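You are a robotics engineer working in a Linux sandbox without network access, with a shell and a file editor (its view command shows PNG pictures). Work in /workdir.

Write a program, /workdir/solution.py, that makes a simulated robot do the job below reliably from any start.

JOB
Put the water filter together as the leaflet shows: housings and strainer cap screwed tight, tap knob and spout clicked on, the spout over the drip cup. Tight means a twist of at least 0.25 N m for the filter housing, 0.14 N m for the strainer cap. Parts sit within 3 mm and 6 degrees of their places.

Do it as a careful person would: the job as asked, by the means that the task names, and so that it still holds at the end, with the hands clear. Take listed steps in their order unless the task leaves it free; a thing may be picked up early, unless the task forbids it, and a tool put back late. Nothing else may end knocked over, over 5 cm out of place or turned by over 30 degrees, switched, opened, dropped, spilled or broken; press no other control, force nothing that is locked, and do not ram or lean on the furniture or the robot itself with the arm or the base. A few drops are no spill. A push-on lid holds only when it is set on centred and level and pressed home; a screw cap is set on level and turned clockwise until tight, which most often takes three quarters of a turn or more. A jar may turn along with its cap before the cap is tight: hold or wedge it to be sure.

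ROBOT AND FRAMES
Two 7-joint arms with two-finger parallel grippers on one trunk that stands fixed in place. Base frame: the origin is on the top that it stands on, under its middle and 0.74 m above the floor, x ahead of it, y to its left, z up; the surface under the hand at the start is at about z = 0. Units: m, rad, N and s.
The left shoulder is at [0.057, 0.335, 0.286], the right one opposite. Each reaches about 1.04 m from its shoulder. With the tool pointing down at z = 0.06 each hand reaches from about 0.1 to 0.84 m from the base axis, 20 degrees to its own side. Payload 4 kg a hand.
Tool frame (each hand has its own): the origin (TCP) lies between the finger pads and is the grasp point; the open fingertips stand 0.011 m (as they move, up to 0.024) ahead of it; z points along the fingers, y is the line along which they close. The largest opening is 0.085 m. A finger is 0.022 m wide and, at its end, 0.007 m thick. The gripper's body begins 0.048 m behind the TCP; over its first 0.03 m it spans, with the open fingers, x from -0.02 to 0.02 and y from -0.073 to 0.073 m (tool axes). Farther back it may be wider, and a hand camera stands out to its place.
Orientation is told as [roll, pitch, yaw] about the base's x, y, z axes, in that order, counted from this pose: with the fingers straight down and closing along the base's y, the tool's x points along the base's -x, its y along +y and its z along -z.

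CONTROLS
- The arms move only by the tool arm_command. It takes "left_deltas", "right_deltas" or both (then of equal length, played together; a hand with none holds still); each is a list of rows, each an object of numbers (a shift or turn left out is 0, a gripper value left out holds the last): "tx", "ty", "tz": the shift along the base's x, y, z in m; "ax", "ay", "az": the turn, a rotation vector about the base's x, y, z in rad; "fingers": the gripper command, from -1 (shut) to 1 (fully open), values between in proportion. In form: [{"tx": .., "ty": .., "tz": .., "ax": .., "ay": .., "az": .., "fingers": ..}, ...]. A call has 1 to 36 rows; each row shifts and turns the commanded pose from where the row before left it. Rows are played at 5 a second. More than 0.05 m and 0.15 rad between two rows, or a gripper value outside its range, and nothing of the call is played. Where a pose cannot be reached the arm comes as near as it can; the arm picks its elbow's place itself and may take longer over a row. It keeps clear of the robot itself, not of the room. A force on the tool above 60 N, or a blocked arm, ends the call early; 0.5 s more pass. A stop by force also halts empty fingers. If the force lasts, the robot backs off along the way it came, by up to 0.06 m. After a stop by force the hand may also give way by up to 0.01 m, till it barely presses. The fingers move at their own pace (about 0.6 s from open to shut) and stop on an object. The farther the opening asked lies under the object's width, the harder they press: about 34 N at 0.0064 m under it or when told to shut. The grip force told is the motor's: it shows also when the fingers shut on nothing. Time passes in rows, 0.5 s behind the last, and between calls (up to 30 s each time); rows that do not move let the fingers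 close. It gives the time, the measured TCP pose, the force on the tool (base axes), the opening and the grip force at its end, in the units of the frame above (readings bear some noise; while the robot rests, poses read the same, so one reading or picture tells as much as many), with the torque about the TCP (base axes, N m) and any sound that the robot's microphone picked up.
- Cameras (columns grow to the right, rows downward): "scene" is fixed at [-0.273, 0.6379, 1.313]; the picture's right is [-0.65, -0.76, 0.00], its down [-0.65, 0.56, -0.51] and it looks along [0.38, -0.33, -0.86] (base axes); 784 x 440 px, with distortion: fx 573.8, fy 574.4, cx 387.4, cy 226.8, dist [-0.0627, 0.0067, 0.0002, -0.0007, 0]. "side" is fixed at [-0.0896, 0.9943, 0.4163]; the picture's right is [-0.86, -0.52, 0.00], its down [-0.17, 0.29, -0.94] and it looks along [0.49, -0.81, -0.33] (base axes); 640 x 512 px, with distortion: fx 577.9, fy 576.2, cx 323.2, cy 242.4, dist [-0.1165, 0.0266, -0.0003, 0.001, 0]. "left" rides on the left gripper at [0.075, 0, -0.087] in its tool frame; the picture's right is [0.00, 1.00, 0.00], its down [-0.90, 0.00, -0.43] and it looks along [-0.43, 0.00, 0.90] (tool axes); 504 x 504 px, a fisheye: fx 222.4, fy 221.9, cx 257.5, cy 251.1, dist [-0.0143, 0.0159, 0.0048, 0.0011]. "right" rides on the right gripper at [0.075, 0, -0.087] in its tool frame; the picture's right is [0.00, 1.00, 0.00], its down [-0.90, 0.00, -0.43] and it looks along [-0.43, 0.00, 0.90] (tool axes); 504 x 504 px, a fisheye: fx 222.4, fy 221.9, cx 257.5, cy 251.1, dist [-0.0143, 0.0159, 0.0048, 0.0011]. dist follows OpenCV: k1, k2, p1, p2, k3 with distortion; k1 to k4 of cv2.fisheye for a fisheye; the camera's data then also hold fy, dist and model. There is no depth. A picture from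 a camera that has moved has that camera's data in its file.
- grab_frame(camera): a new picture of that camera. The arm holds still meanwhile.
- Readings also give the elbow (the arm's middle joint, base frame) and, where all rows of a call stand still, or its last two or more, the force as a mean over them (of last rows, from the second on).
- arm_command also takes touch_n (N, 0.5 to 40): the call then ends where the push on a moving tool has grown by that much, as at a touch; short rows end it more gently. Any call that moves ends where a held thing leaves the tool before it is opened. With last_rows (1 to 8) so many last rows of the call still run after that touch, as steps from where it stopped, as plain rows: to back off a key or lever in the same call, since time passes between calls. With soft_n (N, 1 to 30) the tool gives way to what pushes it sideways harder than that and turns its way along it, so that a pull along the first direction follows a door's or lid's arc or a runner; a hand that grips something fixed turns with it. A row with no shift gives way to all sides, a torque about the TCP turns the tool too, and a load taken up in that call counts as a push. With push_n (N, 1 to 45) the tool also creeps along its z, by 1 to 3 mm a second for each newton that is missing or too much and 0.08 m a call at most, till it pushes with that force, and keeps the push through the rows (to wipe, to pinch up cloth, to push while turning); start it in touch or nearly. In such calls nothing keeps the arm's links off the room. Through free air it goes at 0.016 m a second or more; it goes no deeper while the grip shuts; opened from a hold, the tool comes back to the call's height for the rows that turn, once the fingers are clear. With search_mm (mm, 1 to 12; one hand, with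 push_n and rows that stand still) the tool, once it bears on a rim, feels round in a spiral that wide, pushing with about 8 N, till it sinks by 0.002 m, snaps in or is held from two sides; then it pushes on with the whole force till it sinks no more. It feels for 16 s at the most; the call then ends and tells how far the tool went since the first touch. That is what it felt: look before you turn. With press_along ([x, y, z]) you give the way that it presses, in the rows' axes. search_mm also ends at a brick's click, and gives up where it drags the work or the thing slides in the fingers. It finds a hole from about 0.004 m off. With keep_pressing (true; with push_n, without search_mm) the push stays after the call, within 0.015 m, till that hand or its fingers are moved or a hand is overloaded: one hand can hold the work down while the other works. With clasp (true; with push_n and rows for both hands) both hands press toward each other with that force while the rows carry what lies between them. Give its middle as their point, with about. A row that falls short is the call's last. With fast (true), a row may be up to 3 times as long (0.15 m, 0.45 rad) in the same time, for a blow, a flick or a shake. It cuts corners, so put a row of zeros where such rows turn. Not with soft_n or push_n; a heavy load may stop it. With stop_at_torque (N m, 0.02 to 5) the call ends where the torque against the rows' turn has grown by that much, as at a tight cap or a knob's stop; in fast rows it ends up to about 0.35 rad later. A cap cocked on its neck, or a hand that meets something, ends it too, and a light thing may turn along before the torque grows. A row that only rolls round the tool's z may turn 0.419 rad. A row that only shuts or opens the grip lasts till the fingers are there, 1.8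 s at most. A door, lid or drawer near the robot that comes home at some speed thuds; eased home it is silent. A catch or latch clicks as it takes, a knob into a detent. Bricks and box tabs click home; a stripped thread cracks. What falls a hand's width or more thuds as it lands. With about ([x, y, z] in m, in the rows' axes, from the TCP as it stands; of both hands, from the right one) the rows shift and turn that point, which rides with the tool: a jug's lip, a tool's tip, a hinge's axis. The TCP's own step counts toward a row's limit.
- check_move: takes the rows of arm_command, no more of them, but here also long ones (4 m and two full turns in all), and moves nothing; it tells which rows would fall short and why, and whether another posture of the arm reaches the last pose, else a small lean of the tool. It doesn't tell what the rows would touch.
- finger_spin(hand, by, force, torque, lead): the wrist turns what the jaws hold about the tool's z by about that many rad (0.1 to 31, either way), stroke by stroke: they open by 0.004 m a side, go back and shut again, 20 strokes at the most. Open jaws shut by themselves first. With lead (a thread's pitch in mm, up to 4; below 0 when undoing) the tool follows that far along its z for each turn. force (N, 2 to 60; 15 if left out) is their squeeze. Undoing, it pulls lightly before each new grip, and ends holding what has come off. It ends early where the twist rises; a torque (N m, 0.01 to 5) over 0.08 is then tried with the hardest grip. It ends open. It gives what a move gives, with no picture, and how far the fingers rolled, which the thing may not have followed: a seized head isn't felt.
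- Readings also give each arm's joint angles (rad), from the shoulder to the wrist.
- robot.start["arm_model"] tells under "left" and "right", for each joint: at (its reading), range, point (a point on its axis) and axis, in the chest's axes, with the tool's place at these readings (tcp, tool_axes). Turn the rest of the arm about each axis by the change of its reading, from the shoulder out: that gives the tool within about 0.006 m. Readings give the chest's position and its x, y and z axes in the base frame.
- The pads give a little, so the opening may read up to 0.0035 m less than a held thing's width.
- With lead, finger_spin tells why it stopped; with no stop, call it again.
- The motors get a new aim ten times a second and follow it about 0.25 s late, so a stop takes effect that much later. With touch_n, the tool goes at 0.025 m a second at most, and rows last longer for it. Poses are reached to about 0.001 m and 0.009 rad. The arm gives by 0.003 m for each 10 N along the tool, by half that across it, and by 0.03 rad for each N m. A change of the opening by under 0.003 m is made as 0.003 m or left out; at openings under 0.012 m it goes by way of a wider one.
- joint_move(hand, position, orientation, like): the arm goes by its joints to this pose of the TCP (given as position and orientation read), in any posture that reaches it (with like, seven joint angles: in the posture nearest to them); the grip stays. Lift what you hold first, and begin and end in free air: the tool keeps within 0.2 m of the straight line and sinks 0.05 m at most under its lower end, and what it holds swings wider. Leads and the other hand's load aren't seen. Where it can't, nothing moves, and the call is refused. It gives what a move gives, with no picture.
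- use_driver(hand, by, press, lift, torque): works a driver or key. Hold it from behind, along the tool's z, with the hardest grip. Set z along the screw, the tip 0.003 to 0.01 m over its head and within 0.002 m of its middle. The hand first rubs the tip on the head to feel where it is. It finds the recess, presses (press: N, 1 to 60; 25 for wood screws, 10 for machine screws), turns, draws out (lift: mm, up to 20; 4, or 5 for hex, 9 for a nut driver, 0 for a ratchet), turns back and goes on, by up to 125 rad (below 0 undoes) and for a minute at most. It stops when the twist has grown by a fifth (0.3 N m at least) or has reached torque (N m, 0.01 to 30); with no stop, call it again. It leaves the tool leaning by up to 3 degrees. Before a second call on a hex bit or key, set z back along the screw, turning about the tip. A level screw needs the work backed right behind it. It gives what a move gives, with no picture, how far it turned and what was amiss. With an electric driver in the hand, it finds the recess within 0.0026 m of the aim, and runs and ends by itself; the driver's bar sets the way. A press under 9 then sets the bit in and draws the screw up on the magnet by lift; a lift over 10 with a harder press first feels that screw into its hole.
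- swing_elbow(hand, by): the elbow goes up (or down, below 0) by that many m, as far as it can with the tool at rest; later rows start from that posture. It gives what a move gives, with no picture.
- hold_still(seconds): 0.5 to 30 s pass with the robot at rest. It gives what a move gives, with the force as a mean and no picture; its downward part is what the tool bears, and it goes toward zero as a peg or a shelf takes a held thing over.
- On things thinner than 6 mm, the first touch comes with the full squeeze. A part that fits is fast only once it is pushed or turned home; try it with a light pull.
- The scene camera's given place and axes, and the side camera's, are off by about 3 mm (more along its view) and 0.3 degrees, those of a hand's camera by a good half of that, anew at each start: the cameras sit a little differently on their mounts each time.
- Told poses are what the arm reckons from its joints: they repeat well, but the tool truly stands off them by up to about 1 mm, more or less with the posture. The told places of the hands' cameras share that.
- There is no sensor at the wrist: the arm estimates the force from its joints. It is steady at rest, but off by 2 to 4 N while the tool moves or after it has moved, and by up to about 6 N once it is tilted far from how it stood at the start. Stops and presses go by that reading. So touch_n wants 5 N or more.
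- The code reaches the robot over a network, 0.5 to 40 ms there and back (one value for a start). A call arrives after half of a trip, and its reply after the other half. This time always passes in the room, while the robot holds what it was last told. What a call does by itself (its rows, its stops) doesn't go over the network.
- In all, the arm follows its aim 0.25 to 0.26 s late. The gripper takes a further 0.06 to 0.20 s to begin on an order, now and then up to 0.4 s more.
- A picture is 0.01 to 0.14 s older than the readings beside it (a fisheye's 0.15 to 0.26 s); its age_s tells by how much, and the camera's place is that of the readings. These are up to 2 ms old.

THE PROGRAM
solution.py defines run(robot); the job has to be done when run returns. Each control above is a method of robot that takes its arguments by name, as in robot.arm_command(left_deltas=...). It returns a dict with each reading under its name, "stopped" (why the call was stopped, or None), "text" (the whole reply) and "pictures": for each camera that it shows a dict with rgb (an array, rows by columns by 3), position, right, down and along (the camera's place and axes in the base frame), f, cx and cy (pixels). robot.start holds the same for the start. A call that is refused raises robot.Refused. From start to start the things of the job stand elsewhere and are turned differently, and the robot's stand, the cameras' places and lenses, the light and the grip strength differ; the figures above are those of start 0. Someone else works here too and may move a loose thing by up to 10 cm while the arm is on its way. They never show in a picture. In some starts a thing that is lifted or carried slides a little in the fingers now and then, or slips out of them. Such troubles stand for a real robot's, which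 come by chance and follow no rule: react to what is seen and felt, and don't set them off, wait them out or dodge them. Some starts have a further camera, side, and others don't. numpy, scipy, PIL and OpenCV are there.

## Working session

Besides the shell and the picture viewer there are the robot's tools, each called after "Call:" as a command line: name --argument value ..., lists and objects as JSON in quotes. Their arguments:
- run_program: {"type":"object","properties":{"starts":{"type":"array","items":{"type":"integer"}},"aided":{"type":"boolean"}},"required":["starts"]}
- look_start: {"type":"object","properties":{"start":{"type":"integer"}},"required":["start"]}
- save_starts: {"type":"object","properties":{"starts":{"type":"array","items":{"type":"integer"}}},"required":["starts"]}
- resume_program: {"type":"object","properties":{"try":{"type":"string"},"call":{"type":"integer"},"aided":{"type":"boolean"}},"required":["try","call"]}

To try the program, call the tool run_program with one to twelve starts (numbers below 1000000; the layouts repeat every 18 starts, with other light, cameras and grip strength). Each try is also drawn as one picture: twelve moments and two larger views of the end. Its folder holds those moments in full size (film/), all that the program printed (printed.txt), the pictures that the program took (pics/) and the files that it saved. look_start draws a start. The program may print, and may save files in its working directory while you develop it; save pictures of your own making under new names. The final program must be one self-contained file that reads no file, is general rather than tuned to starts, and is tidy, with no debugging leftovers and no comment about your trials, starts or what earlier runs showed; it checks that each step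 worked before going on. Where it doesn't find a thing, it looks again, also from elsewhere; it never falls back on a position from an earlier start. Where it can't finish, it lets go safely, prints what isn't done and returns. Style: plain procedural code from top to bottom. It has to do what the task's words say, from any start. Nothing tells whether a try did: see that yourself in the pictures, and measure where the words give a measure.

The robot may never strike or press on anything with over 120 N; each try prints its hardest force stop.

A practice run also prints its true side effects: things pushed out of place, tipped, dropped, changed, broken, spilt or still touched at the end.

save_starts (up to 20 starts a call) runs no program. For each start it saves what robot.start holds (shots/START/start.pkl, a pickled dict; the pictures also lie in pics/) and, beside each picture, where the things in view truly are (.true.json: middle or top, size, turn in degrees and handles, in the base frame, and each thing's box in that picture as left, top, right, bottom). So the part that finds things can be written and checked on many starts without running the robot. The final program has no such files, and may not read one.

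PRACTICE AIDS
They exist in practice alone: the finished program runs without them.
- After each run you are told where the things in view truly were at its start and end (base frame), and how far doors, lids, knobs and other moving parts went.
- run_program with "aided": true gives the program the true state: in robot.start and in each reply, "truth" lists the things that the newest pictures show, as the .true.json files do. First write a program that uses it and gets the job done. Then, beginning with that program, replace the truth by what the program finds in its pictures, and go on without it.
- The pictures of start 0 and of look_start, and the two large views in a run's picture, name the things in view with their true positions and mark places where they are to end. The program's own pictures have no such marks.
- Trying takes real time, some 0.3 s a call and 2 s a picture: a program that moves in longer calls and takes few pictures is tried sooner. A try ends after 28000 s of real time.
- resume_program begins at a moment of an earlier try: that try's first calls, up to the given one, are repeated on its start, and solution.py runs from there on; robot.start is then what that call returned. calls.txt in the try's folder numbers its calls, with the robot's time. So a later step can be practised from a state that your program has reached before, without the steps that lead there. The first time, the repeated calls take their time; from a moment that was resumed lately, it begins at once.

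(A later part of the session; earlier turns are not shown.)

```bash
cd /workdir; cat src/a_core.py src/b_things.py
```

```text
"""Puts the water filter together, step by step as on its leaflet.

Both hand cameras survey the table. Every thing is found by fitting its outline to the pictures,
and is looked at again just before it is gripped, while it is held and after it is let go.
"""
import itertools

import cv2
import numpy as np
from scipy.spatial.transform import Rotation

X, Y, Z = np.eye(3)
HANDS = ('left', 'right')
DOWN = np.diag([-1., 1., -1.])
FLIP = np.diag([1., -1., -1., 1.])
OPEN = .0853

# What is known of the robot and the room; run() fills it.
W = {}


# ---------------------------------------------------------------- geometry

def unit(v):
    return v / (np.linalg.norm(v, axis=-1, keepdims=True) + 1e-12)


def spin(axis, angle):
    """Rotation matrices about one axis, for any array of angles."""
    cross = np.cross(np.eye(3), axis)
    angle = np.asarray(angle, float)[..., None, None]
    return np.eye(3) + np.sin(angle) * cross + (1 - np.cos(angle)) * (cross @ cross)


def turn(vector):
    return Rotation.from_rotvec(vector).as_matrix()


def turn_between(a, b):
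    return Rotation.from_matrix(b @ a.T).as_rotvec()


def circle(n):
    return np.arange(n) * 2 * np.pi / n


def pose(p=(0, 0, 0), R=np.eye(3)):
    """4 x 4 poses from positions and rotations, which may be stacked."""
    p = np.asarray(p, float)
    T = np.zeros(np.broadcast_shapes(p.shape[:-1], R.shape[:-2]) + (4, 4))
    T[..., :3, :3], T[..., :3, 3], T[..., 3, 3] = R, p, 1
    return T


def carry(T, points):
    """Points given in the frame T, in the frame that T is given in."""
    return np.asarray(points, float) @ np.swapaxes(T[..., :3, :3], -1, -2) + T[..., None, :3, 3]


def shifted(T, shift):
    moved = T.copy()
    moved[..., :3, 3] += shift
    return moved


def raised(T, height):
    return shifted(T, np.multiply.outer(height, Z))


def backed(T, distance):
    """Tool poses drawn back along the fingers."""
    return shifted(T, -T[..., :3, 2] * np.asarray(distance)[..., None])


def apart(a, b):
    return np.linalg.norm(a[..., :3, 3] - b[..., :3, 3], axis=-1)


def box(centre, half, R=np.eye(3)):
    return pose(centre, R), np.array(half, float)


def rod(a, b, radius):
    a, b = np.array(a, float), np.array(b, float)
    axis = unit(b - a)
    side = unit(np.cross(axis, (.3, .5, .7)))
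    frame = pose((a + b) / 2, np.c_[side, np.cross(axis, side), axis])
    return frame, np.array([radius, np.linalg.norm(b - a) / 2])


def post(x, y, low, high, radius):
    return rod((x, y, low), (x, y, high), radius)


def gap(points, solids, far=.12):
    """Distance from each point to the nearest box or rod, negative inside; capped at far."""
    flat = points.reshape(-1, 3).astype(np.float32)
    nearest = np.full(len(flat), far, np.float32)
    for T, half in solids:
        extent = np.abs(T[:3, :3]) @ half[[0, -2, -1]] + far
        near = np.flatnonzero(np.abs(flat[:, 1] - T[1, 3]) < extent[1])
        near = near[(np.abs(flat[near, 0] - T[0, 3]) < extent[0]) & (flat[near, 2] - T[2, 3] < extent[2])]
        local = np.abs(T[:3, :3].T @ (flat[near] - T[:3, 3]).T)
        if len(half) == 2:
            local = np.stack([np.hypot(local[0], local[1]), local[2]])
        out = local - half[:, None]
        distance = np.sqrt((np.maximum(out, 0) ** 2).sum(0)) + np.minimum(out.max(0), 0)
        nearest[near] = np.minimum(nearest[near], distance)
    return nearest.reshape(points.shape[:-1])


# ---------------------------------------------------------------- the robot's build

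UPPER_ARM, FOREARM, WRIST, CAMERA = .4208, .3143, .3095, (.075, 0, -.087)
TRUNK = [post(0, 0, 0, .09, .05), box((-.022, 0, .101), (.099, .032, .013)),
         rod((0, 0, .11), (-.19, 0, .84), .019), post(.06, .33, 0, .34, .05), post(.06, -.33, 0, .34, .05)]


def load_arms(start):
    chest = np.array(start['chest position'])
    W['arm'] = {}
    for hand, side in zip(HANDS, (1, -1)):
        model = start['arm_model'][hand]
        axes = Rotation.from_matrix(np.array(model['tool_axes']).T).as_matrix()
        W['arm'][hand] = dict(at=np.array(model['at']), range=np.array(model['range']),
                              point=chest + model['point'], axis=unit(np.array(model['axis'])),
                              tool=pose(chest + model['tcp'], axes), side=side,
                              shoulder=chest + (.06, .33 * side, 0),
                              sign=np.array([-side, 1, side, 1, side, 1, side]))


def forward(hand, q):
    """The tool's pose and the elbow's place for stacked joint angles."""
    arm = W['arm'][hand]
    T = np.eye(4)
    for i, (point, axis) in enumerate(zip(arm['point'], arm['axis'])):
        R = spin(axis, q[..., i] - arm['at'][i])
        T = T @ pose(point - R @ point, R)
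        if i == 3:
            elbow = carry(T, [point])[..., 0, :]
    return T @ arm['tool'], elbow


def inverse(hand, T):
    """Joint angles with the elbow up, and how far they keep from their limits (below 0: out of reach)."""
    arm = W['arm'][hand]
    R, aim = T[..., :3, :3], T[..., :3, 3]
    for _ in range(3):
        d = aim - WRIST * R[..., 2] - arm['shoulder']
        bend = np.arccos(np.clip(((d * d).sum(-1) - UPPER_ARM ** 2 - FOREARM ** 2) / (2 * UPPER_ARM * FOREARM), -1, 1))
        pan = np.arctan2(d[..., 1], d[..., 0])
        lean = (np.arctan2(np.hypot(d[..., 0], d[..., 1]), d[..., 2])
                - np.arctan2(FOREARM * np.sin(bend), UPPER_ARM + FOREARM * np.cos(bend)))
        rest = np.swapaxes(spin(Z, pan) @ spin(Y, lean + bend), -1, -2) @ R @ np.diag([-1., -1., 1.])
        flip = np.where(rest[..., 0, 2] < 0, -1, 1)
        q = arm['sign'] * np.stack([pan, lean, 0 * pan, bend,
                                    np.arctan2(flip * rest[..., 1, 2], flip * rest[..., 0, 2]),
                                    flip * np.arccos(np.clip(rest[..., 2, 2], -1, 1)),
                                    np.arctan2(flip * rest[..., 2, 1], -flip * rest[..., 2, 0])], -1)
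        miss = T[..., :3, 3] - forward(hand, q)[0][..., :3, 3]
        aim = aim + miss
    slack = np.minimum(q - arm['range'][:, 0], arm['range'][:, 1] - q).min(-1)
    return q, np.minimum(slack, bend - .35) - (np.linalg.norm(miss, axis=-1) > .003)


def tip(width):
    """How far the fingertips stand ahead of the TCP at this opening."""
    return .024 - .057 * (.995 - np.sqrt(1 - (width / .114 - .1) ** 2))


def finger_balls(width):
    """Balls (x, y, z, radius in the tool frame) that cover the two finger pads."""
    y, z = width / 2, tip(width)
    balls = [(x, y + out, z, 0) for x in (-.011, .011) for out in (0, .007)]
    balls += [(x, y + .0035, z - .0035, .0035) for x in (-.0075, 0, .0075)]
    balls += [(x, y + r, z - back, r) for x in (-.0065, .0065) for back, r in ((.011, .005), (.02, .0055), (.029, .0065))]
    return np.array(balls + [(a, -b, c, r) for a, b, c, r in balls])


def hand_balls(width):
    """Balls that cover the finger links, the gripper's body, the camera and the wrist."""
    y, z, wide = width / 2, tip(width), width / OPEN
    knuckle, crank = np.array([y + .017, z - .051]), np.array([.053 + .006 * wide, -.064 - .024 * wide])
    balls = [(x, *place, .0145) for x in (-.004, .004) for place in (knuckle, (knuckle + crank) / 2, crank)]
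    balls += [(0, y + .008, z - .041, .011), (0, .022, -.068, .021), (0, .03, -.092, .024),
              (-.05, .009, -.094, .015), (-.05, .009, -.11, .015), (.055, .026, -.152, .022), (.079, .006, -.1, .023)]
    balls += [(a, -b, c, r) for a, b, c, r in balls]
    balls += [(0, 0, -.068, .021), (.05, 0, -.125, .022), (0, 0, -.122, .042)]
    return np.array(balls + [(0, 0, back, .048) for back in (-.16, -.195, -.23, -.27, -.31)])


def robot_balls(hand, q, balls):
    """Centres and radii of the given tool-frame balls and of balls along the arm, for stacked joint angles."""
    T, elbow = forward(hand, q)
    wrist = T[..., :3, 3] - WRIST * T[..., :3, 2]
    links = [end[..., None, :] + np.linspace(first, 1, 6)[:, None] * (elbow - end)[..., None, :]
             for end, first in ((W['arm'][hand]['shoulder'], .36), (wrist, .16))]
    return np.concatenate([carry(T, balls[:, :3]), *links], -2), np.r_[balls[:, 3], [.058] * 12]


# ---------------------------------------------------------------- the things

# Weights on the logarithms of red, green and blue: the sum drops by about 1 on leaving that colour.
WHITE, PALE, BLACK, GREY = (0, 0, 2.5), (0, 0, 5), (0, -1.4, 0), (0, -2.5, 0)
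RED, TEAL, BLUE, BRASS, GREEN = (1.6, -1.6, 0), (-1.3, .6, .7), (-.6, -1.6, 2.2), (5, 1, -6), (-4, 8, -4)
PAPER, CHROME = (4, 0, 0), (4, -8, 4)


def outline(points, tangent, colour, face=(0, 0, 0), wall=(0, 0, 0), radius=0):
    """Rows of point, tangent, face normal, wall normal, colour and radius.

    A row is an edge in a picture if just one of face and wall is turned to the camera;
    a row with a radius is the side of a tube and always is.
    """
    return np.hstack([np.broadcast_to(np.array(a, float), (len(points), 3)) for a in (points, tangent, face, wall, colour)]
                     + [np.full((len(points), 1), radius)])


def rim(x, y, z, radius, colour, up=1, solid=True, n=28):
    """A circle with the colour inside it, or outside it if the radius is negative."""
    out = spin(Z, circle(n)) @ X
    return outline((x, y, z) + abs(radius) * out, np.sign(radius) * up * np.cross(Z, out), colour, up * Z, out * solid)


def tube(points, radius, colour):
    tangent = unit(np.gradient(points, axis=0))
    return np.vstack([outline(points, way * tangent, colour, radius=radius) for way in (1, -1)])


def drum(low, high, radius, colour):
    axis = np.linspace((0, 0, low + .003), (0, 0, high - .003), max(2, int((high - low) / .006)))
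    rounded = radius - .0003
    return np.vstack([rim(0, 0, high, rounded, colour), rim(0, 0, low, rounded, colour, -1), tube(axis, radius, colour)])


def hoop(z, half, radius, colour):
    """A band around a drum, of which only the near half shows."""
    out, sides = spin(Z, circle(16)) @ X, np.outer(z + np.linspace(-.8, .8, 2 + int(half / .003)) * half, Z)
    return np.vstack([tube(sides, radius, colour)]
                     + [outline((z + up * half) * Z + radius * out, up * np.cross(Z, out), colour, wall=out) for up in (1, -1)])


def panel(x, y, z, half_x, half_y, colour, step, solid=False):
    rows = []
    for out, along in ((X, Y), (Y, -X), (-X, -Y), (-Y, X)):
        depth, length = np.abs([out, along]) @ (half_x, half_y, 0)
        offsets = np.linspace(-1, 1, max(2, int(2 * length / step)))[:, None] * (length - min(step, length) / 2)
        rows.append(outline((x, y, z) + out * depth + offsets * along, along, colour, Z, out * solid))
    return np.vstack(rows)


def reframe(rows, T):
    return np.hstack([carry(T, rows[:, :3]), (rows[:, 3:12].reshape(-1, 3) @ T[:3, :3].T).reshape(-1, 9), rows[:, 12:]])


def round_part(radius, length, rows, sure, **more):
    """sure: from this match on a picture surely shows it. holds: stretches of its axis to grip, with the width there."""
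    half = length / 2
    return dict(dict(radius=radius, half=half, outline=np.vstack(rows), sure=sure, solids=[post(0, 0, -half, half, radius)],
                     holds=[(max(-half, half - .023), half, 2 * radius)], opening=2 * radius + .011), **more)


def cartridge(colour, hole, sure):
    holes = [rim(0, 0, end * .047, .007, hole, end, False, 12) for end in (1, -1)]
    return round_part(.017, .095, [drum(-.047, .047, .0167, colour), *holes], sure, either_way=True)


# Places on the base, in its own frame: x runs along it, and z counts from the table.
DECK = .036
SOCKETS = [(x, .034) for x in (-.12, -.04, .04)]
NECK, TAP, CUP_RING, SPOUT_SOCKET = (-.12, -.05), (.04, -.05), (.13, -.038), (.13, .042)

# The spout's own frame stands at the foot of its stem, and its outlet lies toward -x.
GOOSENECK = np.array([(0, 0, z) for z in np.arange(.06, .1, .006)]
                     + [(-.03 + .03 * np.cos(a), 0, .101 + .03 * np.sin(a)) for a in np.linspace(0, np.pi / 2, 8)]
                     + [(x, 0, .131) for x in np.arange(-.036, -.062, -.006)]
                     + [(-.065 - .015 * np.sin(a), 0, .116 + .015 * np.cos(a)) for a in np.linspace(0, np.pi / 2, 5)]
                     + [(-.08, 0, z) for z in (.11, .104, .098)])
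SPOUT_ON_TRAY = pose((.101, -.06, .004), spin(Y, -.035))
BOARD = pose((.0765, 0, .1325), spin(Y, -np.pi / 3))

# A part's own frame stands at its middle, with z up as it is fitted.
KINDS = {
    'ring': round_part(.0275, .005, [tube(spin(Z, circle(32)) @ X * .025, .003, RED)], .5, either_way=True, opening=.015),
    'sediment cartridge': cartridge(WHITE, BLACK, .55),
    'carbon cartridge': cartridge(BLACK, GREY, .6),
    'mineral cartridge': cartridge(TEAL, BLACK, .45),
    'housing': round_part(.027, .106, [drum(.031, .053, .0272, PALE), drum(-.053, -.035, .0272, PALE),
                                       rim(0, 0, -.053, -.0225, PALE, -1, False)], .64,
                          opaque=[post(0, 0, .034, .05, .03)], mouth=(-1, .0225, .15)),
    'strainer': round_part(.0085, .032, [hoop(z, .0015, .0085, BRASS) for z in (-.013, 0, .013)], .35,
                           either_way=True, holds=[(-.016, .016, .017)], opening=.025,
                           blurred=hoop(0, .0145, .0088, BRASS), mapped=rim(0, 0, -.006, .011, BRASS, solid=False)),
    'cap': round_part(.018, .03, [drum(-.0145, .0147, .0179, BLACK)], .6, mouth=(-1, .0135, .33)),
    'knob': round_part(.016, .022, [drum(-.0105, .011, .0157, BLUE)], .5, mouth=(-1, .0035, .2)),
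    'cup': round_part(.024, .024, [rim(0, 0, end * .012, radius, WHITE, end, False) for end, radius in ((1, .024), (1, -.0205), (-1, .024))],
                      .52, mouth=(1, .0205, .13), lying=drum(-.012, .012, .024, WHITE)),
    'spout': dict(outline=np.vstack([tube(GOOSENECK, .0044, CHROME), drum(.02, .054, .0105, CHROME)[28:],
                                     rim(0, 0, .0535, .0108, CHROME, solid=False, n=48)]),
                  lying=np.vstack([tube(GOOSENECK, .0044, CHROME), tube(np.outer(np.linspace(.003, .016, 4), Z), .0055, CHROME),
                                   drum(.019, .054, .0105, CHROME)[::2], tube(np.outer(np.linspace(.022, .05, 5), Z), .0105, CHROME)]),
                  radius=.011, half=.068, sure=.4, holds=[(.08, .107, .01), (.02, .052, .022)], opening=.034,
                  solids=[post(0, 0, 0, .056, .0115), post(0, 0, .056, .12, .006), post(-.08, 0, .09, .13, .006),
                          rod((0, 0, .11), (-.02, 0, .131), .007), rod((-.015, 0, .131), (-.08, 0, .131), .006)]),
    'base': dict(outline=np.vstack([panel(0, 0, DECK - .0037, .1667, .0771, PALE, .016, True),
                                    panel(-.04, -.0052, DECK, .0257, .0037, BLACK, .005),
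                                    panel(.04, -.0052, DECK, .0257, .0037, TEAL, .005),
                                    *[rim(*place, .0536, .0182, GREY, solid=False, n=20) for place in SOCKETS],
                                    *[rim(*place, .0497, .0046, WHITE, n=12) for place in SOCKETS],
                                    rim(*NECK, .0575, .0092, GREY, solid=False, n=16),
                                    rim(*CUP_RING, .0388, .028, GREY),
                                    rim(*SPOUT_SOCKET, .052, .0064, BLACK, solid=False, n=16)]),
                 solids=[box((0, 0, DECK / 2), (.1675, .0775, DECK / 2)), *[post(*s, DECK, .054, .022) for s in SOCKETS],
                         post(*NECK, DECK, .058, .014), post(*TAP, DECK, .048, .004), post(*CUP_RING, DECK, .041, .0285),
                         post(*SPOUT_SOCKET, DECK, .053, .011)]),
    'tray': dict(outline=panel(0, 0, .012, .14, .11, GREEN, .016),
                 solids=[box((0, 0, .002), (.14, .11, .002))]
                 + [box((s * .138, 0, .006), (.002, .11, .006)) for s in (1, -1)]
                 + [box((0, s * .108, .006), (.14, .002, .006)) for s in (1, -1)]),
    'rails': dict(solids=[box((0, side * .009, .0085), (.031, .002, .0045)) for side in (1, -1)]),
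    'leaflet': dict(outline=reframe(np.vstack([panel(0, 0, 0, .153, .21, PAPER, .025),
                                               panel(-.1075, -.1005, 0, .0345, .0755, GREY, .008)]), BOARD),
                    solids=[(BOARD @ pose((0, 0, -.06)), np.array([.155, .212, .062])), box((.12, 0, .02), (.09, .212, .02))]),
}


# The leaflet's steps: the part, what it is called, and its pose on the base when it is set on.
STEPS = ([('ring', f'sealing ring {n}', pose((*place, .0385))) for n, place in enumerate(SOCKETS, 1)]
         + [(f'{name} cartridge', f'{name} cartridge', pose((*place, .0835)))
            for name, place in zip(('sediment', 'carbon', 'mineral'), SOCKETS)]
         + [('housing', f'housing {n}', pose((*place, .103))) for n, place in enumerate(SOCKETS, 1)]
         + [('strainer', 'mesh strainer', pose((*NECK, .052))), ('cap', 'strainer cap', pose((*NECK, .064))),
            ('knob', 'tap knob', pose((*TAP, .051))), ('cup', 'drip cup', pose((*CUP_RING, .048))),
            ('spout', 'spout', pose((*SPOUT_SOCKET, .0375), spin(Z, np.pi / 2)))])

# Pitch of each thread and the twist that shows that it is tight; both have the same number of turns.
THREADS, TURNS = {'housing': (.003, .45), 'cap': (.002, .33)}, 3
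CLICKS = ('knob', 'spout')
# How far above its seat a part is let go, where the fingers cannot follow it down.
LET_GO = {'ring': .024, 'strainer': .004}
# A part with a shallow seat that stays higher than this has landed on the seat's rim.
SHORT = {'ring': .003, 'housing': .003, 'cup': .003, 'knob': .004, 'cap': .005}


def solids_of(things, kinds=KINDS):
    return [(thing['pose'] @ T, half) for thing in things if thing['kind'] in kinds
            for T, half in KINDS[thing['kind']]['solids']]
```

```bash
cd /workdir; cat src/c_vision.py
```

```text
# ---------------------------------------------------------------- pictures

def eye(view):
    """The camera's pose, corrected for how it sits on its mount."""
    return view['told'] @ W['mount'][view['hand']]


def project(view, points):
    T = eye(view)
    x, y, z = np.moveaxis((points - T[:3, 3]) @ T[:3, :3], -1, 0)
    off = np.hypot(x, y) + 1e-9
    angle = np.minimum(np.arctan2(off, z), 1.5)
    scale = angle * np.polyval(view['lens'], angle ** 2) / off
    return np.stack([x * scale, y * scale], -1) * view['focus'] + view['middle']


def make_view(picture, hand, readings):
    """A picture with its camera's data, and with a fourth layer that is 0 where it shows the robot."""
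    axes = Rotation.from_matrix(np.c_[picture['right'], picture['down'], picture['along']]).as_matrix()
    view = dict(hand=hand, told=pose(picture['position'], axes), lens=np.r_[picture['dist'][::-1], 1],
                focus=np.array([picture['f'], picture['fy']]), middle=np.array([picture['cx'], picture['cy']]) - .5)
    clear = np.zeros(picture['rgb'].shape[:2], np.uint8)
    cv2.circle(clear, view['middle'].astype(int), int(.475 * len(clear)), 1, -1)
    around = unit(np.array([d for d in itertools.product((-1, 0, 1), repeat=3) if any(d)]))
    for arm in HANDS:
        width = max(readings[arm + '_gripper_width'], 0)
        balls = np.vstack([finger_balls(width), hand_balls(width)])
        balls = balls[balls[:, 2] > (-.09 if arm == hand else -1)]
        for centre, radius in zip(*robot_balls(arm, np.array(readings[arm + '_joint angles']), balls)):
            blot(clear, view, centre + (radius + .001) * around)
    for T, half in TRUNK:
        for z in np.linspace(-1, 1, 12):
            section = around * np.r_[half[[0, -2]], 0] + (0, 0, z * half[-1])
            blot(clear, view, carry(T, np.vstack([section, section + (0, 0, half[-1] / 6 * (z < 1))])))
    view['image'] = np.dstack([picture['rgb'], 255 * cv2.erode(clear, np.ones((3, 3)))])
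    return view


def blot(mask, view, points):
    """Clears the part of the mask that a small convex body covers."""
    T = eye(view)
    if (unit(points - T[:3, 3]) @ T[:3, 2]).max() > .3:
        cv2.fillConvexPoly(mask, cv2.convexHull(project(view, points).round().astype(np.int32)), 0)


def pixels(view, where):
    """The colours at these places in a picture, kept above 0, and how far they are clear of the robot."""
    values = cv2.remap(view['image'], where[..., 0], where[..., 1], cv2.INTER_LINEAR).astype(np.float32)
    return values[..., :3] + 10, values[..., 3] / 255


def sample(view, points):
    return pixels(view, project(view, points).astype(np.float32))


def guise(kind, T, camera):
    """The outline that suits this view: on a map, lying down, or with the strainer's hoops too close to tell apart."""
    sight, lying = camera - T[:3, 3], abs(T[2, 2]) < .75
    name = 'lying' if lying else 'outline'
    if kind == 'strainer':
        spacing = np.linalg.norm(np.cross(sight, T[:3, 2])) / (sight @ sight)
        name = 'mapped' if sight[2] > 9 and not lying else 'blurred' if spacing < 2 or sight @ sight > .35 ** 2 else name
    return KINDS[kind].get(name, KINDS[kind]['outline'])


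def silhouette(kind, T, camera):
    """The edges of a thing as seen from there: their places, outward directions and colours."""
    rows = reframe(guise(kind, T, camera), T)
    back = unit(camera - rows[:, :3])
    facing = (rows[:, 6:9] * back).sum(1)
    shown = (rows[:, 15] > 0) | ((facing > 0) != ((rows[:, 9:12] * back).sum(1) > 0))
    out = np.cross(rows[:, 3:6], back) * np.where((facing > 0) | (rows[:, 15] > 0), 1, -1)[:, None]
    shown &= np.linalg.norm(out, axis=1) > .3
    out = unit(out[shown])
    return rows[shown, :3] + out * rows[shown, 15:], out, rows[shown, 12:15]


def fall(thing, change, colour):
    """How much a change in the picture looks like leaving this colour.

    On chrome, and on a housing, which may be darker than a sunlit table, any change counts a little.
    """
    amount = (change * colour).sum(-1)
    return np.maximum(amount, 2 * np.abs(change[..., 2])) if thing['kind'] in ('spout', 'housing') else amount


def unhidden(points, camera, solids):
    line_of_sight = points[:, None] + np.geomspace(.006, .3, 22)[:, None] * unit(camera - points)[:, None]
    return (gap(line_of_sight, solids, .002) > .001).all(1)


def edges(thing, view, reach, others):
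    """Looks across the thing's outline, reach pixels each way, for the edge in the picture.

    Gives for each point in plain sight its place, its outward direction, the size of a pixel there,
    how many pixels farther out the edge lies and how clear that edge is.
    """
    camera = eye(view)[:3, 3]
    points, out, colour = silhouette(thing['kind'], thing['pose'], camera)
    distance = np.linalg.norm(camera - points, axis=1)
    own = [(thing['pose'] @ T, half) for T, half in KINDS[thing['kind']].get('opaque', ())]
    keep = unhidden(points, camera, others) & unhidden(points + .022 * unit(camera - points), camera, own) & (distance < .7)
    if not keep.any():
        return np.zeros((0, 3)), np.zeros((0, 3)), *np.zeros((3, 0))
    points, out, colour, pixel = points[keep], out[keep], colour[keep], np.maximum(distance[keep], .14) / view['focus'][0]
    steps = np.arange(-reach - 2, reach + 2.1, .5)
    across, clear = sample(view, points[:, None] + steps[:, None] * (out * pixel[:, None])[:, None])
    drop = fall(thing, np.log(across[:, :-6] / across[:, 6:]), colour[:, None])
    change = across[:, 1:-5] - across[:, 5:-1] + across[:, 2:-4] - across[:, 4:-2]
    steps = steps[3:-3]
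    level = (across[:, 1:-7] + across[:, 7:-1]) / 2
    before, top, after = [fall(thing, part / level, colour[:, None]) for part in (change[:, :-2], change[:, 1:-1], change[:, 2:])]
    merit = (top >= np.maximum(before, after)) * np.minimum(top, 1.6) * (1 - .4 * (steps[1:-1] / reach) ** 2)
    i, at = np.arange(len(points)), merit.argmax(1)
    offset = steps[at + 1] + .25 * np.clip((after - before) / np.maximum(2 * top - before - after, 1e-6), -1, 1)[i, at]
    clarity = np.clip(drop[i, at + 1], 0, 1) * (merit[i, at] > 0) * clear[i, at + 1] * clear[i, at + 7]
    keep = clear[:, len(steps) // 2 - 1:len(steps) // 2 + 8].min(1) > .99
    return points[keep], out[keep], pixel[keep], offset[keep], clarity[keep]


def normal_equations(thing, view, reach, others, centre):
    """Least-squares terms for a shift of the thing and a turn about the centre.

    Wild points count little, and so does an offset that all edges share, since blur can cause that.
    """
    points, out, pixel, offset, clarity = edges(thing, view, reach, others)
    J = np.hstack([out, np.cross(points - centre, out)]) / pixel[:, None]
    weight = clarity ** 2 / (1 + (offset / (.35 * reach)) ** 2)
    weighted = J.T * weight - np.outer(weight @ J, weight) / (weight.sum() + 10)
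    return weighted @ J, weighted @ offset


def fit(thing, views, spread, others=(), reaches=(5, 4, 3, 2, 2), frame=None):
    """Moves the thing onto its outline in the pictures, and gives how well it then matches (0 to 1).

    spread tells how far it may be off: shifts along and turns about the axes of frame.
    """
    frame = pose(thing['pose'][:3, 3]) if frame is None else frame
    centre, axes = frame[:3, 3], np.kron(np.eye(2), frame[:3, :3])
    stiffness = axes @ np.diag(1 / np.square(spread)) @ axes.T
    moved = np.zeros(6)
    for reach in reaches:
        terms = [normal_equations(thing, view, reach, others, centre) for view in views]
        step = np.linalg.solve(stiffness + sum(t[0] for t in terms), sum(t[1] for t in terms) - stiffness @ moved)
        thing['pose'] = pose(centre + step[:3], turn(step[3:])) @ shifted(thing['pose'], -centre)
        centre, moved = centre + step[:3], moved + step
    return match(thing, views, others)


def match(thing, views, others=()):
    """The share of the thing's outline that the pictures bear out; what is hardly seen gets little."""
    found = seen = 0
    for view in views:
        _, _, pixel, offset, clarity = edges(thing, view, 2, others)
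        weight = np.minimum(1, .0015 / pixel) ** 2
        found += (weight * clarity * np.exp(-(offset / 1.8) ** 2)).sum()
        seen += weight.sum()
    return found / (seen + 6)


def in_sight(thing, view, others):
    """The share of the thing's outline that this picture could show."""
    return len(edges(thing, view, 2, others)[0]) / (len(silhouette(thing['kind'], thing['pose'], eye(view)[:3, 3])[0]) + 1)


def right_way_round(thing, views, others):
    """Above 0 if the pictures show the part's hollow end, which is dark in its middle, at the end where it should be."""
    spec, T, total = KINDS[thing['kind']], thing['pose'], 0
    mouth, hole, least = spec['mouth']
    radii = np.array([.4 * hole, .6 * hole + .4 * spec['radius']])
    for view, end in itertools.product(views, (1, -1)):
        face = carry(T, radii[:, None, None] * (spin(Z, circle(12)) @ X) + end * spec['half'] * Z)
        camera = eye(view)[:3, 3]
        colours, clear = sample(view, face)
        shown = (clear.min(0) > .99) & unhidden(face[1], camera, others)
        if end * T[:3, 2] @ unit(camera - face[0, 0]) > (.7 if thing['kind'] == 'housing' else .35) and shown.sum() > 6:
            inner, outer = np.median(colours[:, shown, 2], axis=1)
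            total += end * mouth * np.clip(np.log(outer / inner) / least - 1, -1, 1)
    return total


def calibrate(thing, spread, views, others):
    """Finds how the hand cameras sit on their mounts, from views of one thing from many sides."""
    stiffness = np.diag(1 / np.square(np.r_[spread, np.tile((.001, .001, .002, .002, .002, .002), 2)]))
    moved = np.zeros(18)
    for hand, at in zip(HANDS, (6, 12)):
        moved[at:at + 6] = np.r_[W['mount'][hand][:3, 3], turn_between(np.eye(3), W['mount'][hand][:3, :3])]
    for reach in (4, 3, 2, 2, 2):
        A, b = stiffness.copy(), -stiffness @ moved
        centre = thing['pose'][:3, 3]
        for view in views:
            H, g = normal_equations(thing, view, reach, others, centre)
            R, lever = eye(view)[:3, :3], centre - eye(view)[:3, 3]
            J, at = np.eye(6, 18), 6 + 6 * HANDS.index(view['hand'])
            J[:, at:at + 6] = -np.block([[R, np.cross(R.T, lever).T], [np.zeros((3, 3)), R]])
            A, b = A + J.T @ H @ J, b + J.T @ g
        step = np.linalg.solve(A, b)
        moved += step
        thing['pose'] = pose(centre + step[:3], turn(step[3:6]) @ thing['pose'][:3, :3])
        for hand in {view['hand'] for view in views}:
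            at = 6 + 6 * HANDS.index(hand)
            W['mount'][hand] = pose(moved[at:at + 3], turn(moved[at + 3:at + 6]))


# ---------------------------------------------------------------- finding things

# How far a thing may be off, along and about x, y and z, as it stands, lies or leans on something.
STANDING, LYING, ASKEW = (.02, .02, .0002, .0005, .0005, .3), (.02, .02, .001, .015, .015, .3), (.02, .02, .005, .15, .15, .3)


def top_view(scan, height, cell):
    """The scanned area as seen from straight above, sharp for what lies at this height."""
    key = round(height / .006), cell
    if key not in scan['maps']:
        low, high = scan['area']
        cells = np.ceil((high - low) / cell / 6).astype(int)
        x, y = np.meshgrid(*[low[i] + (np.arange(cells[i]) * 6 + 2.5) * cell for i in (0, 1)], indexing='ij')
        points = np.stack([x, y, np.full_like(x, key[0] * .006)], -1)
        size = tuple(6 * cells[::-1])
        total, weights = 0, 1e-9
        for view in scan['views']:
            camera = eye(view)[:3, 3]
            sight = points[:, :, None] + np.linspace(.04, .7, 8)[:, None] * (camera - points)[:, :, None]
            weight = (gap(sight, scan['screens'], .002) > 0).all(-1) * unit(camera - points)[..., 2] ** 5
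            where = cv2.resize(project(view, points).astype(np.float32), size)
            flat, clear = pixels(view, where)
            weight = cv2.resize(weight.astype(np.float32), size) * clear * cv2.blur(clear, (9, 9)) ** 4
            if weight.max() > 0:
                usual = np.median(flat[::4, ::4][weight[::4, ::4] >= .2 * weight[::4, ::4].max()], 0)
                total, weights = total + np.log(flat / usual) * weight[..., None], weights + weight[..., None]
        scan['maps'][key] = cv2.GaussianBlur(total / weights, (0, 0), .6)
    return scan['maps'][key]


def ridges(flat):
    """How much each place stands out as a thin streak, as a chrome tube does on any ground."""
    disc = cv2.getStructuringElement(cv2.MORPH_ELLIPSE, (7, 7))
    return np.minimum(np.maximum(*[cv2.morphologyEx(flat @ np.float32(colour), cv2.MORPH_TOPHAT, disc) for colour in (PALE, (2, -4, 2))]), .5)


def candidates(kind, stances, scan, cell, count, taken=()):
    """The most likely poses of a thing in the scanned area; stances are its poses at x = y = 0."""
    shape = np.array(top_view(scan, 0, cell).shape[:2])
    best, which, levels = np.full(shape, -9, np.float32), np.zeros(shape, int), {}
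    border = int(.36 / cell)
    places = np.dstack([*(scan['area'][0][:, None, None] + cell * np.indices(shape)), np.zeros(shape)])
    unknown = gap(places + .013 * Z, solids_of(W['things'], SEARCH_ORDER) + TRUNK, .01) > .006
    for n, stance in enumerate(stances):
        points, out, colours = silhouette(kind, stance, np.array([.001, .002, 50]))
        chosen = np.linspace(0, len(points) - 1, min(len(points), 60)).astype(int)
        total = np.zeros(shape, np.float32)
        for point, way, colour in zip(points[chosen], out[chosen], colours[chosen]):
            key = round(point[2] / .006), tuple(colour)
            if key not in levels:
                flat = top_view(scan, point[2], cell)
                level = ridges(flat) * unknown if kind == 'spout' else flat @ colour.astype(np.float32)
                levels[key] = np.pad(level, border, 'edge')
            (a, b), (c, d) = [border + np.round(point[:2] / cell + by * way[:2]).astype(int) for by in (-.8, 1.6)]
            drop = levels[key][a:a + shape[0], b:b + shape[1]] - levels[key][c:c + shape[0], d:d + shape[1]]
            total += np.clip(drop, -.3, .8, out=drop)
        total /= len(chosen) + 1
        which[total > best] = n
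        best = np.maximum(best, total)
    best[gap(places + stances[0][:3, 3], taken, .006) < .005] = -9
    found = []
    for _ in range(count):
        i, j = np.unravel_index(best.argmax(), shape)
        if best[i, j] > .08:
            found.append(shifted(stances[which[i, j]], places[i, j]))
        cv2.circle(best, (int(j), int(i)), 8, -9, -1)
    return found
```

```bash
cd /workdir; cat src/d_find.py src/e_move.py
```

```text
def make_scan(views, low, high):
    return dict(views=views, area=np.array([low, high], float), maps={}, screens=solids_of(W['things'], ['leaflet']))


def things_of(kind):
    return [thing for thing in W['things'] if thing['kind'] == kind]


def covers(thing, p, margin=0.):
    """Whether a point lies over the base or a tray."""
    half = KINDS[thing['kind']]['solids'][0][1]
    return (np.abs((p - thing['pose'][:3, 3]) @ thing['pose'][:3, :2]) < half[:2] + margin).all()


def floor_under(p):
    return max([0] + [height for kind, height in (('tray', .004), ('base', DECK)) for t in things_of(kind) if covers(t, p)])


def find_large(kind, scan, yaws, count=1):
    found = []
    for T in candidates(kind, pose(R=spin(Z, yaws)), scan, .005, count + 3):
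        thing = dict(kind=kind, pose=T)
        thing['match'] = fit(thing, scan['views'], STANDING, scan['screens'], (8, 6, 5, 4, 3, 2))
        found.append(thing)
    kept = []
    for thing in sorted(found, key=lambda t: -t['match']):
        if thing['match'] > .25 and all(np.linalg.norm(thing['pose'][:3, 3] - t['pose'][:3, 3]) > .2 for t in kept):
            kept.append(thing)
    return kept[:count]


def find_table(scan):
    """The table's two corners: on each side, the first long straight edge on the way out from the robot."""
    flat = top_view(scan, 0, .005)
    grid = [scan['area'][0, axis] + .005 * np.arange(flat.shape[axis]) for axis in (0, 1)]
    inner = np.array([(-.03, -.5), (.62, .38)])
    corners = np.zeros((2, 2))
    for axis, other, share in ((0, 1, 65), (1, 0, 35)):
        band = np.moveaxis(flat, axis, 0)[:, (grid[other] > inner[0, other]) & (grid[other] < inner[1, other])]
        step, where = np.percentile(np.abs(band[2:] - band[:-2]).sum(-1), share, axis=1), grid[axis][1:-1]
        for side, beyond in enumerate((inner[0, axis] - where, where - inner[1, axis])):
            strength = step * (beyond > 0)
            corners[side, axis] = where[np.argmin(np.where(strength > .4 * strength.max(), beyond, 9))]
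    return corners


def stances_of(kind):
    """The ways a part can rest on a level surface at height 0, in groups that are searched together."""
    spec, yaws = KINDS[kind], spin(Z, circle(64))
    if kind == 'ring':
        return [pose((0, 0, .0105))[None], pose((0, 0, .0025))[None]]
    if kind == 'spout':
        return [pose(R=yaws @ spin(Y, -.035)), pose((0, 0, .011), np.vstack([yaws @ spin(X, way * 1.62) for way in (1, -1)]))]
    return [pose((0, 0, spec['half']))[None], pose((0, 0, spec['radius']), yaws[:32:2] @ spin(Y, np.pi / 2))]


def leaning_spouts():
    """The ways the spout can hang from the base with its bend on the table."""
    R = np.vstack([spin(Z, circle(40)) @ spin(X, way * 1.87) @ spin(Z, roll) for way in (1, -1) for roll in (-.45, 0, .45)])
    return raised(pose(R=R), .006 - (GOOSENECK @ R[:, 2].T).min(0))


def views_near(views, p):
    """The nearest few pictures in which the robot does not hide this place."""
    def remoteness(view):
        return np.linalg.norm(eye(view)[:3, 3] - p) + 1 - sample(view, p[None, None])[1][0, 0]
    return sorted(views, key=remoteness)[:5]


def core(thing):
    """Points well inside the thing."""
    if thing['kind'] == 'ring':
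        return carry(thing['pose'], spin(Z, circle(12)) @ X * .025)
    return np.vstack([carry(T, np.outer(np.linspace(-.8, .8, 5) * half[-1], Z)) for T, half in solids_of([thing])])


def middle(thing):
    return core(thing).mean(0)


def bottom(kind, T):
    """The height of a part's lowest point at this pose."""
    return min(S[2, 3] - abs(S[2, 2]) * half[1] - np.hypot(*S[2, :2]) * half[0] for S, half in solids_of([dict(kind=kind, pose=T)]))


def settle(thing, views, others, reaches=(4, 3, 2, 2)):
    """Fits a resting part to the pictures, trying also the ways of resting that look much like this one."""
    kind, T = thing['kind'], thing['pose']
    if kind != 'spout' and abs(T[2, 2]) < .5 and not thing.get('askew'):
        T = pose(T[:3, 3], turn(np.cross(T[:3, 2], unit(T[:3, 2] * (1, 1, 0)))) @ T[:3, :3])
    options = [dict(thing, pose=T)] + [dict(thing, pose=T @ FLIP)] * (kind == 'housing')
    if kind == 'strainer':
        options += [dict(kind=kind, pose=shifted(stance, (*T[:2, 3], floor_under(T[:3, 3]))), askew=False)
                    for group in stances_of(kind) for stance in group[::2]]
    for option in options:
        spread = ASKEW if option.get('askew') else STANDING if abs(option['pose'][2, 2]) > .9 else LYING
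        option['match'] = fit(option, views, spread, others, reaches, pose(middle(option)))
    best = max(options, key=lambda option: option['match'])
    if kind == 'housing':
        # Its two ends differ little, so what earlier pictures showed still counts for half.
        lead = thing.get('lead', 0) / 2 + options[0]['match'] - options[1]['match'] + .15 * right_way_round(options[0], views, others)
        best = dict(options[int(lead < 0)], lead=min(abs(lead), .2))
    elif 'mouth' in KINDS[kind] and right_way_round(best, views, others) < 0:
        best['pose'] = best['pose'] @ FLIP
        best['match'] = match(best, views, others)
    thing.update(best)


def try_askew(thing, views, others):
    """Lets the part leave its level rest, if the pictures clearly show it leaning on something or raised."""
    free = dict(thing, askew=True)
    for reaches in ((7, 5, 4), (4, 3, 2, 2)):
        settle(free, views, others, reaches)
    tilt = np.arccos(min(1, abs(free['pose'][:3, 2] @ thing['pose'][:3, 2])))
    differs = thing['kind'] == 'spout' or tilt > .09 or middle(free)[2] > middle(thing)[2] + .004
    sunk = min(map(floor_under, core(free))) - bottom(free['kind'], free['pose'])
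    if free['match'] > thing['match'] + .04 and differs and sunk < (.006 if thing['kind'] == 'spout' and tilt > .09 else .002):
        thing.update(free)


def screens(without=None):
    """What can hide a thing from a camera."""
    return solids_of([thing for thing in W['things'] if thing is not without and thing['kind'] not in ('tray', 'rails')])


def stands_at(thing, seat):
    """Whether a part stands on this seat, however it is turned."""
    T = np.linalg.inv(W['base']['pose'] @ seat) @ thing['pose']
    return np.hypot(*T[:2, 3]) < .005 and abs(T[2, 3]) < .013 and abs(T[2, 2]) > .93


def light_in_neck(views):
    """For each picture that looks into the neck, how light it is there beside the deck: an empty neck is dark."""
    ring, others = spin(Z, circle(8)) @ X, solids_of(W['things'], ['cap', 'housing', 'spout', 'leaflet'])
    points = carry(W['base']['pose'], np.array([(*NECK, .06) + .003 * ring, (*NECK, DECK) + .026 * ring]))
    shares = []
    for view in views:
        camera = eye(view)[:3, 3]
        colours, clear = sample(view, points)
        if unit(camera - points[0, 0])[2] > .8 and clear[0].min() > .99 and unhidden(points[0], camera, others).all():
            shares.append(np.median(colours[0, :, 1]) / np.median(colours[1, :, 1]))
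    return shares


def within(thing, area):
    points = core(thing)
    return (np.abs(points[:, :2] - area.mean(0)) < np.ptp(area, axis=0) / 2).all() and points[:, 2].min() > 0


def has_room(thing):
    """Whether a part would be on its seat there, or clear of all that is known."""
    seated = any(stands_at(thing, seat) for kind, _, seat in STEPS if kind == thing['kind'])
    return ((seated or gap(core(thing), screens() + TRUNK).min() > .001)
            and all(apart(thing['pose'], known['pose']) > .015 for known in things_of(thing['kind'])))


def doubts(thing):
    """How often a part of this kind was thought to be here and did not turn out to be."""
    return sum(gone['kind'] == thing['kind'] and apart(gone['pose'], thing['pose']) < .012 for gone in W['gone'])


def guesses_for(kind, scan, count):
    """Poses in which a part may be found, in rounds: on the table, on the base and, for the spout, between the two."""
    solids = screens() + TRUNK
    for floor in (.002, DECK):
        poses = [T for stances in stances_of(kind) for T in candidates(kind, raised(stances, floor), scan, .0025, count, solids)]
        poses = [raised(T, floor_under(T[:3, 3]) - floor) for T in poses if abs(floor_under(T[:3, 3]) - floor) < .01]
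        if floor == DECK:
            poses += [W['base']['pose'] @ seat for name, _, seat in STEPS if name == kind]
        elif kind == 'spout':
            poses += [tray['pose'] @ pose(R=spin(Z, yaw)) @ SPOUT_ON_TRAY for tray in things_of('tray') for yaw in (0, np.pi)]
        yield poses
    if kind == 'spout':
        yield candidates(kind, leaning_spouts(), scan, .0025, count, solids)


def find_parts(kind, scan, count, share):
    """Adds up to so many parts of one kind to the known things, if their match is this share of a sure one."""
    found = []
    for poses in guesses_for(kind, scan, 3 * count + 7) if count else ():
        fitted, others = [dict(kind=kind, pose=T) for T in poses], screens() + TRUNK
        for thing in fitted:
            settle(thing, views_near(scan['views'], middle(thing)), others)
        for rank, thing in enumerate(sorted(fitted, key=lambda t: -t['match'])):
            if rank < count + 2 or (kind == 'spout' and abs(thing['pose'][2, 2]) < .9):
                try_askew(thing, views_near(scan['views'], middle(thing)), others)
            thing['match'] -= .15 * max(0, doubts(thing) - (thing['match'] > KINDS[kind]['sure']))
        for thing in sorted(fitted, key=lambda t: -t['match']):
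            likely = thing['match'] > share * KINDS[kind]['sure'] and within(thing, scan['area'])
            if len(found) < count and likely and has_room(thing):
                found.append(thing)
                W['things'].append(thing)
        if len(found) == count:
            return found
    if kind == 'strainer' and count and min(light_in_neck(scan['views']), default=0) > .6:
        found = [dict(kind=kind, pose=W['base']['pose'] @ seat) for name, _, seat in STEPS if name == kind]
        W['things'] += found
    return found


# ---------------------------------------------------------------- moving

PARK = np.array([0, -.25, 0, 1, 0, 1.9, 0])
# Hands and loads travel at this height or above, well clear of any loose part.
HIGH = .15
# The last look at a part is taken from this far back along the fingers.
NEAR = .05


def call(control, **arguments):
    """Works one of the robot's controls, keeps its readings and tells whether it ran to its end."""
    W['now'] = getattr(W['robot'], control)(**arguments)
    return not W['now']['stopped']


def other(hand):
    return HANDS[hand == 'left']


def joints(hand):
    return np.array(W['now'][hand + '_joint angles'])


def width(hand):
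    return W['now'][hand + '_gripper_width']


def tool(hand):
    R = Rotation.from_euler('xyz', W['now'][hand + '_orientation']).as_matrix()
    return pose(W['now'][hand + '_position'], R @ DOWN)


def play(hand, rows, **options):
    return all(call('arm_command', **{hand + '_deltas': rows[i:i + 36]}, **options) for i in range(0, len(rows), 36))


def fingers(opening):
    return [{'fingers': float(np.clip(2 * opening / OPEN - 1, -1, 1))}]


def rows_of(shift, twist, step):
    count = max(1, int(np.ceil(np.linalg.norm(shift) / step)), int(np.ceil(np.linalg.norm(twist) / .141)))
    return [dict(zip(('tx', 'ty', 'tz', 'ax', 'ay', 'az'), (np.r_[shift, twist] / count).tolist()))] * count


def line(hand, T, step=.03, told=None, **options):
    """Goes straight to the pose; told is the pose last commanded, for when a load has bent the arm away from it."""
    here = tool(hand) if told is None else told
    return play(hand, rows_of(T[:3, 3] - here[:3, 3], turn_between(here[:3, :3], T[:3, :3]), step), **options)


def feel(hand, T, step=.005, force=7, near=.002):
    """Goes straight toward the pose until something is touched, and gives how far it stays short."""
    left = apart(tool(hand), T)
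    for _ in range(4):
        arrived = line(hand, T, step, touch_n=force)
        before, left = left, apart(tool(hand), T)
        if arrived or left < near or before - left < .001:
            break
    return left


def arm_solids(hand, q):
    T, elbow = forward(hand, q)
    wrist = backed(T, WRIST)[:3, 3]
    return [rod(W['arm'][hand]['shoulder'], elbow, .065), rod(elbow, wrist, .06), rod(wrist, backed(T, -.025)[:3, 3], .1)]


def walls():
    """The walls to the right of the table and ahead of it."""
    (_, right), (front, _) = W['table']
    return [box((0, right - .505, 0), (2, .5, 2)), box((front + .512, 0, 0), (.5, 2, 2))]


def room(without=None):
    """All that stands still: the trunk, the things, the walls, the table and whatever may lie beyond its left edge."""
    return (TRUNK + solids_of([thing for thing in W['things'] if thing is not without]) + walls()
            + [box((0, 0, -.5), (2, 2, .5)), box((0, W['table'][1, 1] + .53, 0), (2, .5, .1))])


def clearance(hand, q, balls, solids):
    centres, radii = robot_balls(hand, q, balls)
    return gap(centres, solids, .085) - radii


def load():
    return next((thing for thing in W['things'] if 'held' in thing), None)


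def load_balls():
    """Balls, in the tool frame, that cover the part in the hand."""
    held = [dict(kind=load()['kind'], pose=load()['held'])] if load() else []
    return [np.c_[carry(T, np.outer(np.linspace(-1, 1, 6) * max(half[1] - half[0] / 2, 0), Z)), [half[0]] * 6]
            for T, half in solids_of(held)]


def effort_of(hand, way):
    """How long a way through these joint angles takes; a load is better not carried higher than need be."""
    return (np.abs(np.diff(way, axis=0)).max(1) + .3).sum() + (6 * forward(hand, way)[0][:, 2, 3].max() if load() else 0)


def route(hand, goal):
    """The quickest clear way to these joint angles, as a list of joint angles, or None."""
    start, shoulder = joints(hand), W['arm'][hand]['shoulder']
    balls = np.vstack([finger_balls(max(width(hand), 0)), hand_balls(max(width(hand), 0)), *load_balls()])
    tallest = .115 if things_of('leaflet') else .28
    solids = room(load()) + arm_solids(other(hand), joints(other(hand))) + [box((0, 0, 0), (2, 2, tallest))]
    ends = np.array([start, goal])
    end_poses, end_room = forward(hand, ends)[0], clearance(hand, ends, balls, solids).min(1)
    stops = []
    for q, T in zip(ends, end_poses):
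        out = (backed(T, WRIST)[:3, 3] - shoulder) * (1, 1, 0)
        lifts = [up * Z + pull * (.42 * unit(out) - out) for up, pull in ((.07, 0), (.16, 0), (.12, .6), (.26, 1))]
        above, slack = inverse(hand, shifted(np.array([T] * len(lifts)), np.array(lifts)))
        above[:, 6] = q[6]
        stops.append([None, *above[slack > .03]])
    hubs = [None] + [np.r_[pan, lean, 0, bend, 0, np.pi - lean - bend, (start[6] + goal[6]) / 2]
                     for pan in (start[0], (start[0] + goal[0]) / 2, goal[0], 0) for lean, bend in ((.2, 1.8), (.2, 1.5), (-.1, 1.5))]
    ways = [[q for q in (start, a, hub, b, goal) if q is not None] for a, hub, b in itertools.product(stops[0], hubs, stops[1])]
    known, best, least = {}, None, .012
    for way in sorted(ways, key=lambda way: effort_of(hand, np.array(way))):
        lack = 0
        for a, b in zip(way, way[1:]):
            key = a.tobytes(), b.tobytes()
            if key not in known and lack < least:
                q = np.linspace(a, b, 4 + int(np.abs(b - a)[:6].max() / .04 + abs(b - a)[6] / .15))
                wanted = (end_room - .3 * np.abs(end_room) + .2 * apart(forward(hand, q)[0][:, None], end_poses)).min(1)
                known[key] = (np.minimum(wanted, .02) - clearance(hand, q, balls, solids).min(1)).max()
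            lack = max(lack, known.get(key, 0))
        if lack <= 0:
            return way[1:]
        if lack < least:
            best, least = way[1:], lack
    return best


def swing(hand, goal):
    """Goes by the joints, in pieces so short that the tool neither sinks nor strays on them."""
    for pieces in range(1, 8):
        q = np.linspace(joints(hand), goal, 8 * pieces + 1)
        path = forward(hand, q)[0]
        parts = np.array([path[i:i + 9, :3, 3] for i in range(0, 8 * pieces, 8)])
        if ((parts[:, ::8, 2].min(1) - parts[:, :, 2].min(1)).max() < .03
                and np.linalg.norm(parts[:, 4] - parts[:, ::8].mean(1), axis=1).max() < .12):
            break
    return all(call('joint_move', hand=hand, position=T[:3, 3].tolist(), like=like.tolist(),
                    orientation=Rotation.from_matrix(T[:3, :3] @ DOWN).as_euler('xyz').tolist())
               for T, like in zip(path[8::8], q[8::8]))


def travel_by_joints(hand, goal):
    if np.abs(goal - joints(hand)).max() < .08 and apart(forward(hand, goal)[0], tool(hand)) < .002:
        return True
    for _ in range(2):
        way = route(hand, goal)
        try:
            return way is not None and all(swing(hand, q) for q in way)
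        except W['robot'].Refused:
            # A load close to the robot's body has to be drawn clear of it first.
            if tool(hand)[0, 3] > .3 or not line(hand, shifted(tool(hand), (.06, 0, .04))):
                break
    return False


def park(hand):
    return np.abs(joints(hand) - PARK).max() < .2 or travel_by_joints(hand, PARK)


def travel(hand, T):
    """Brings the tool to a pose high over the table, with the other arm out of the way."""
    goal, slack = inverse(hand, T)
    return slack > 0 and park(other(hand)) and travel_by_joints(hand, goal)


def look(hand):
    call('hold_still', seconds=.5)
    return make_view(W['robot'].grab_frame(camera=hand)['pictures'][hand], hand, W['now'])
```

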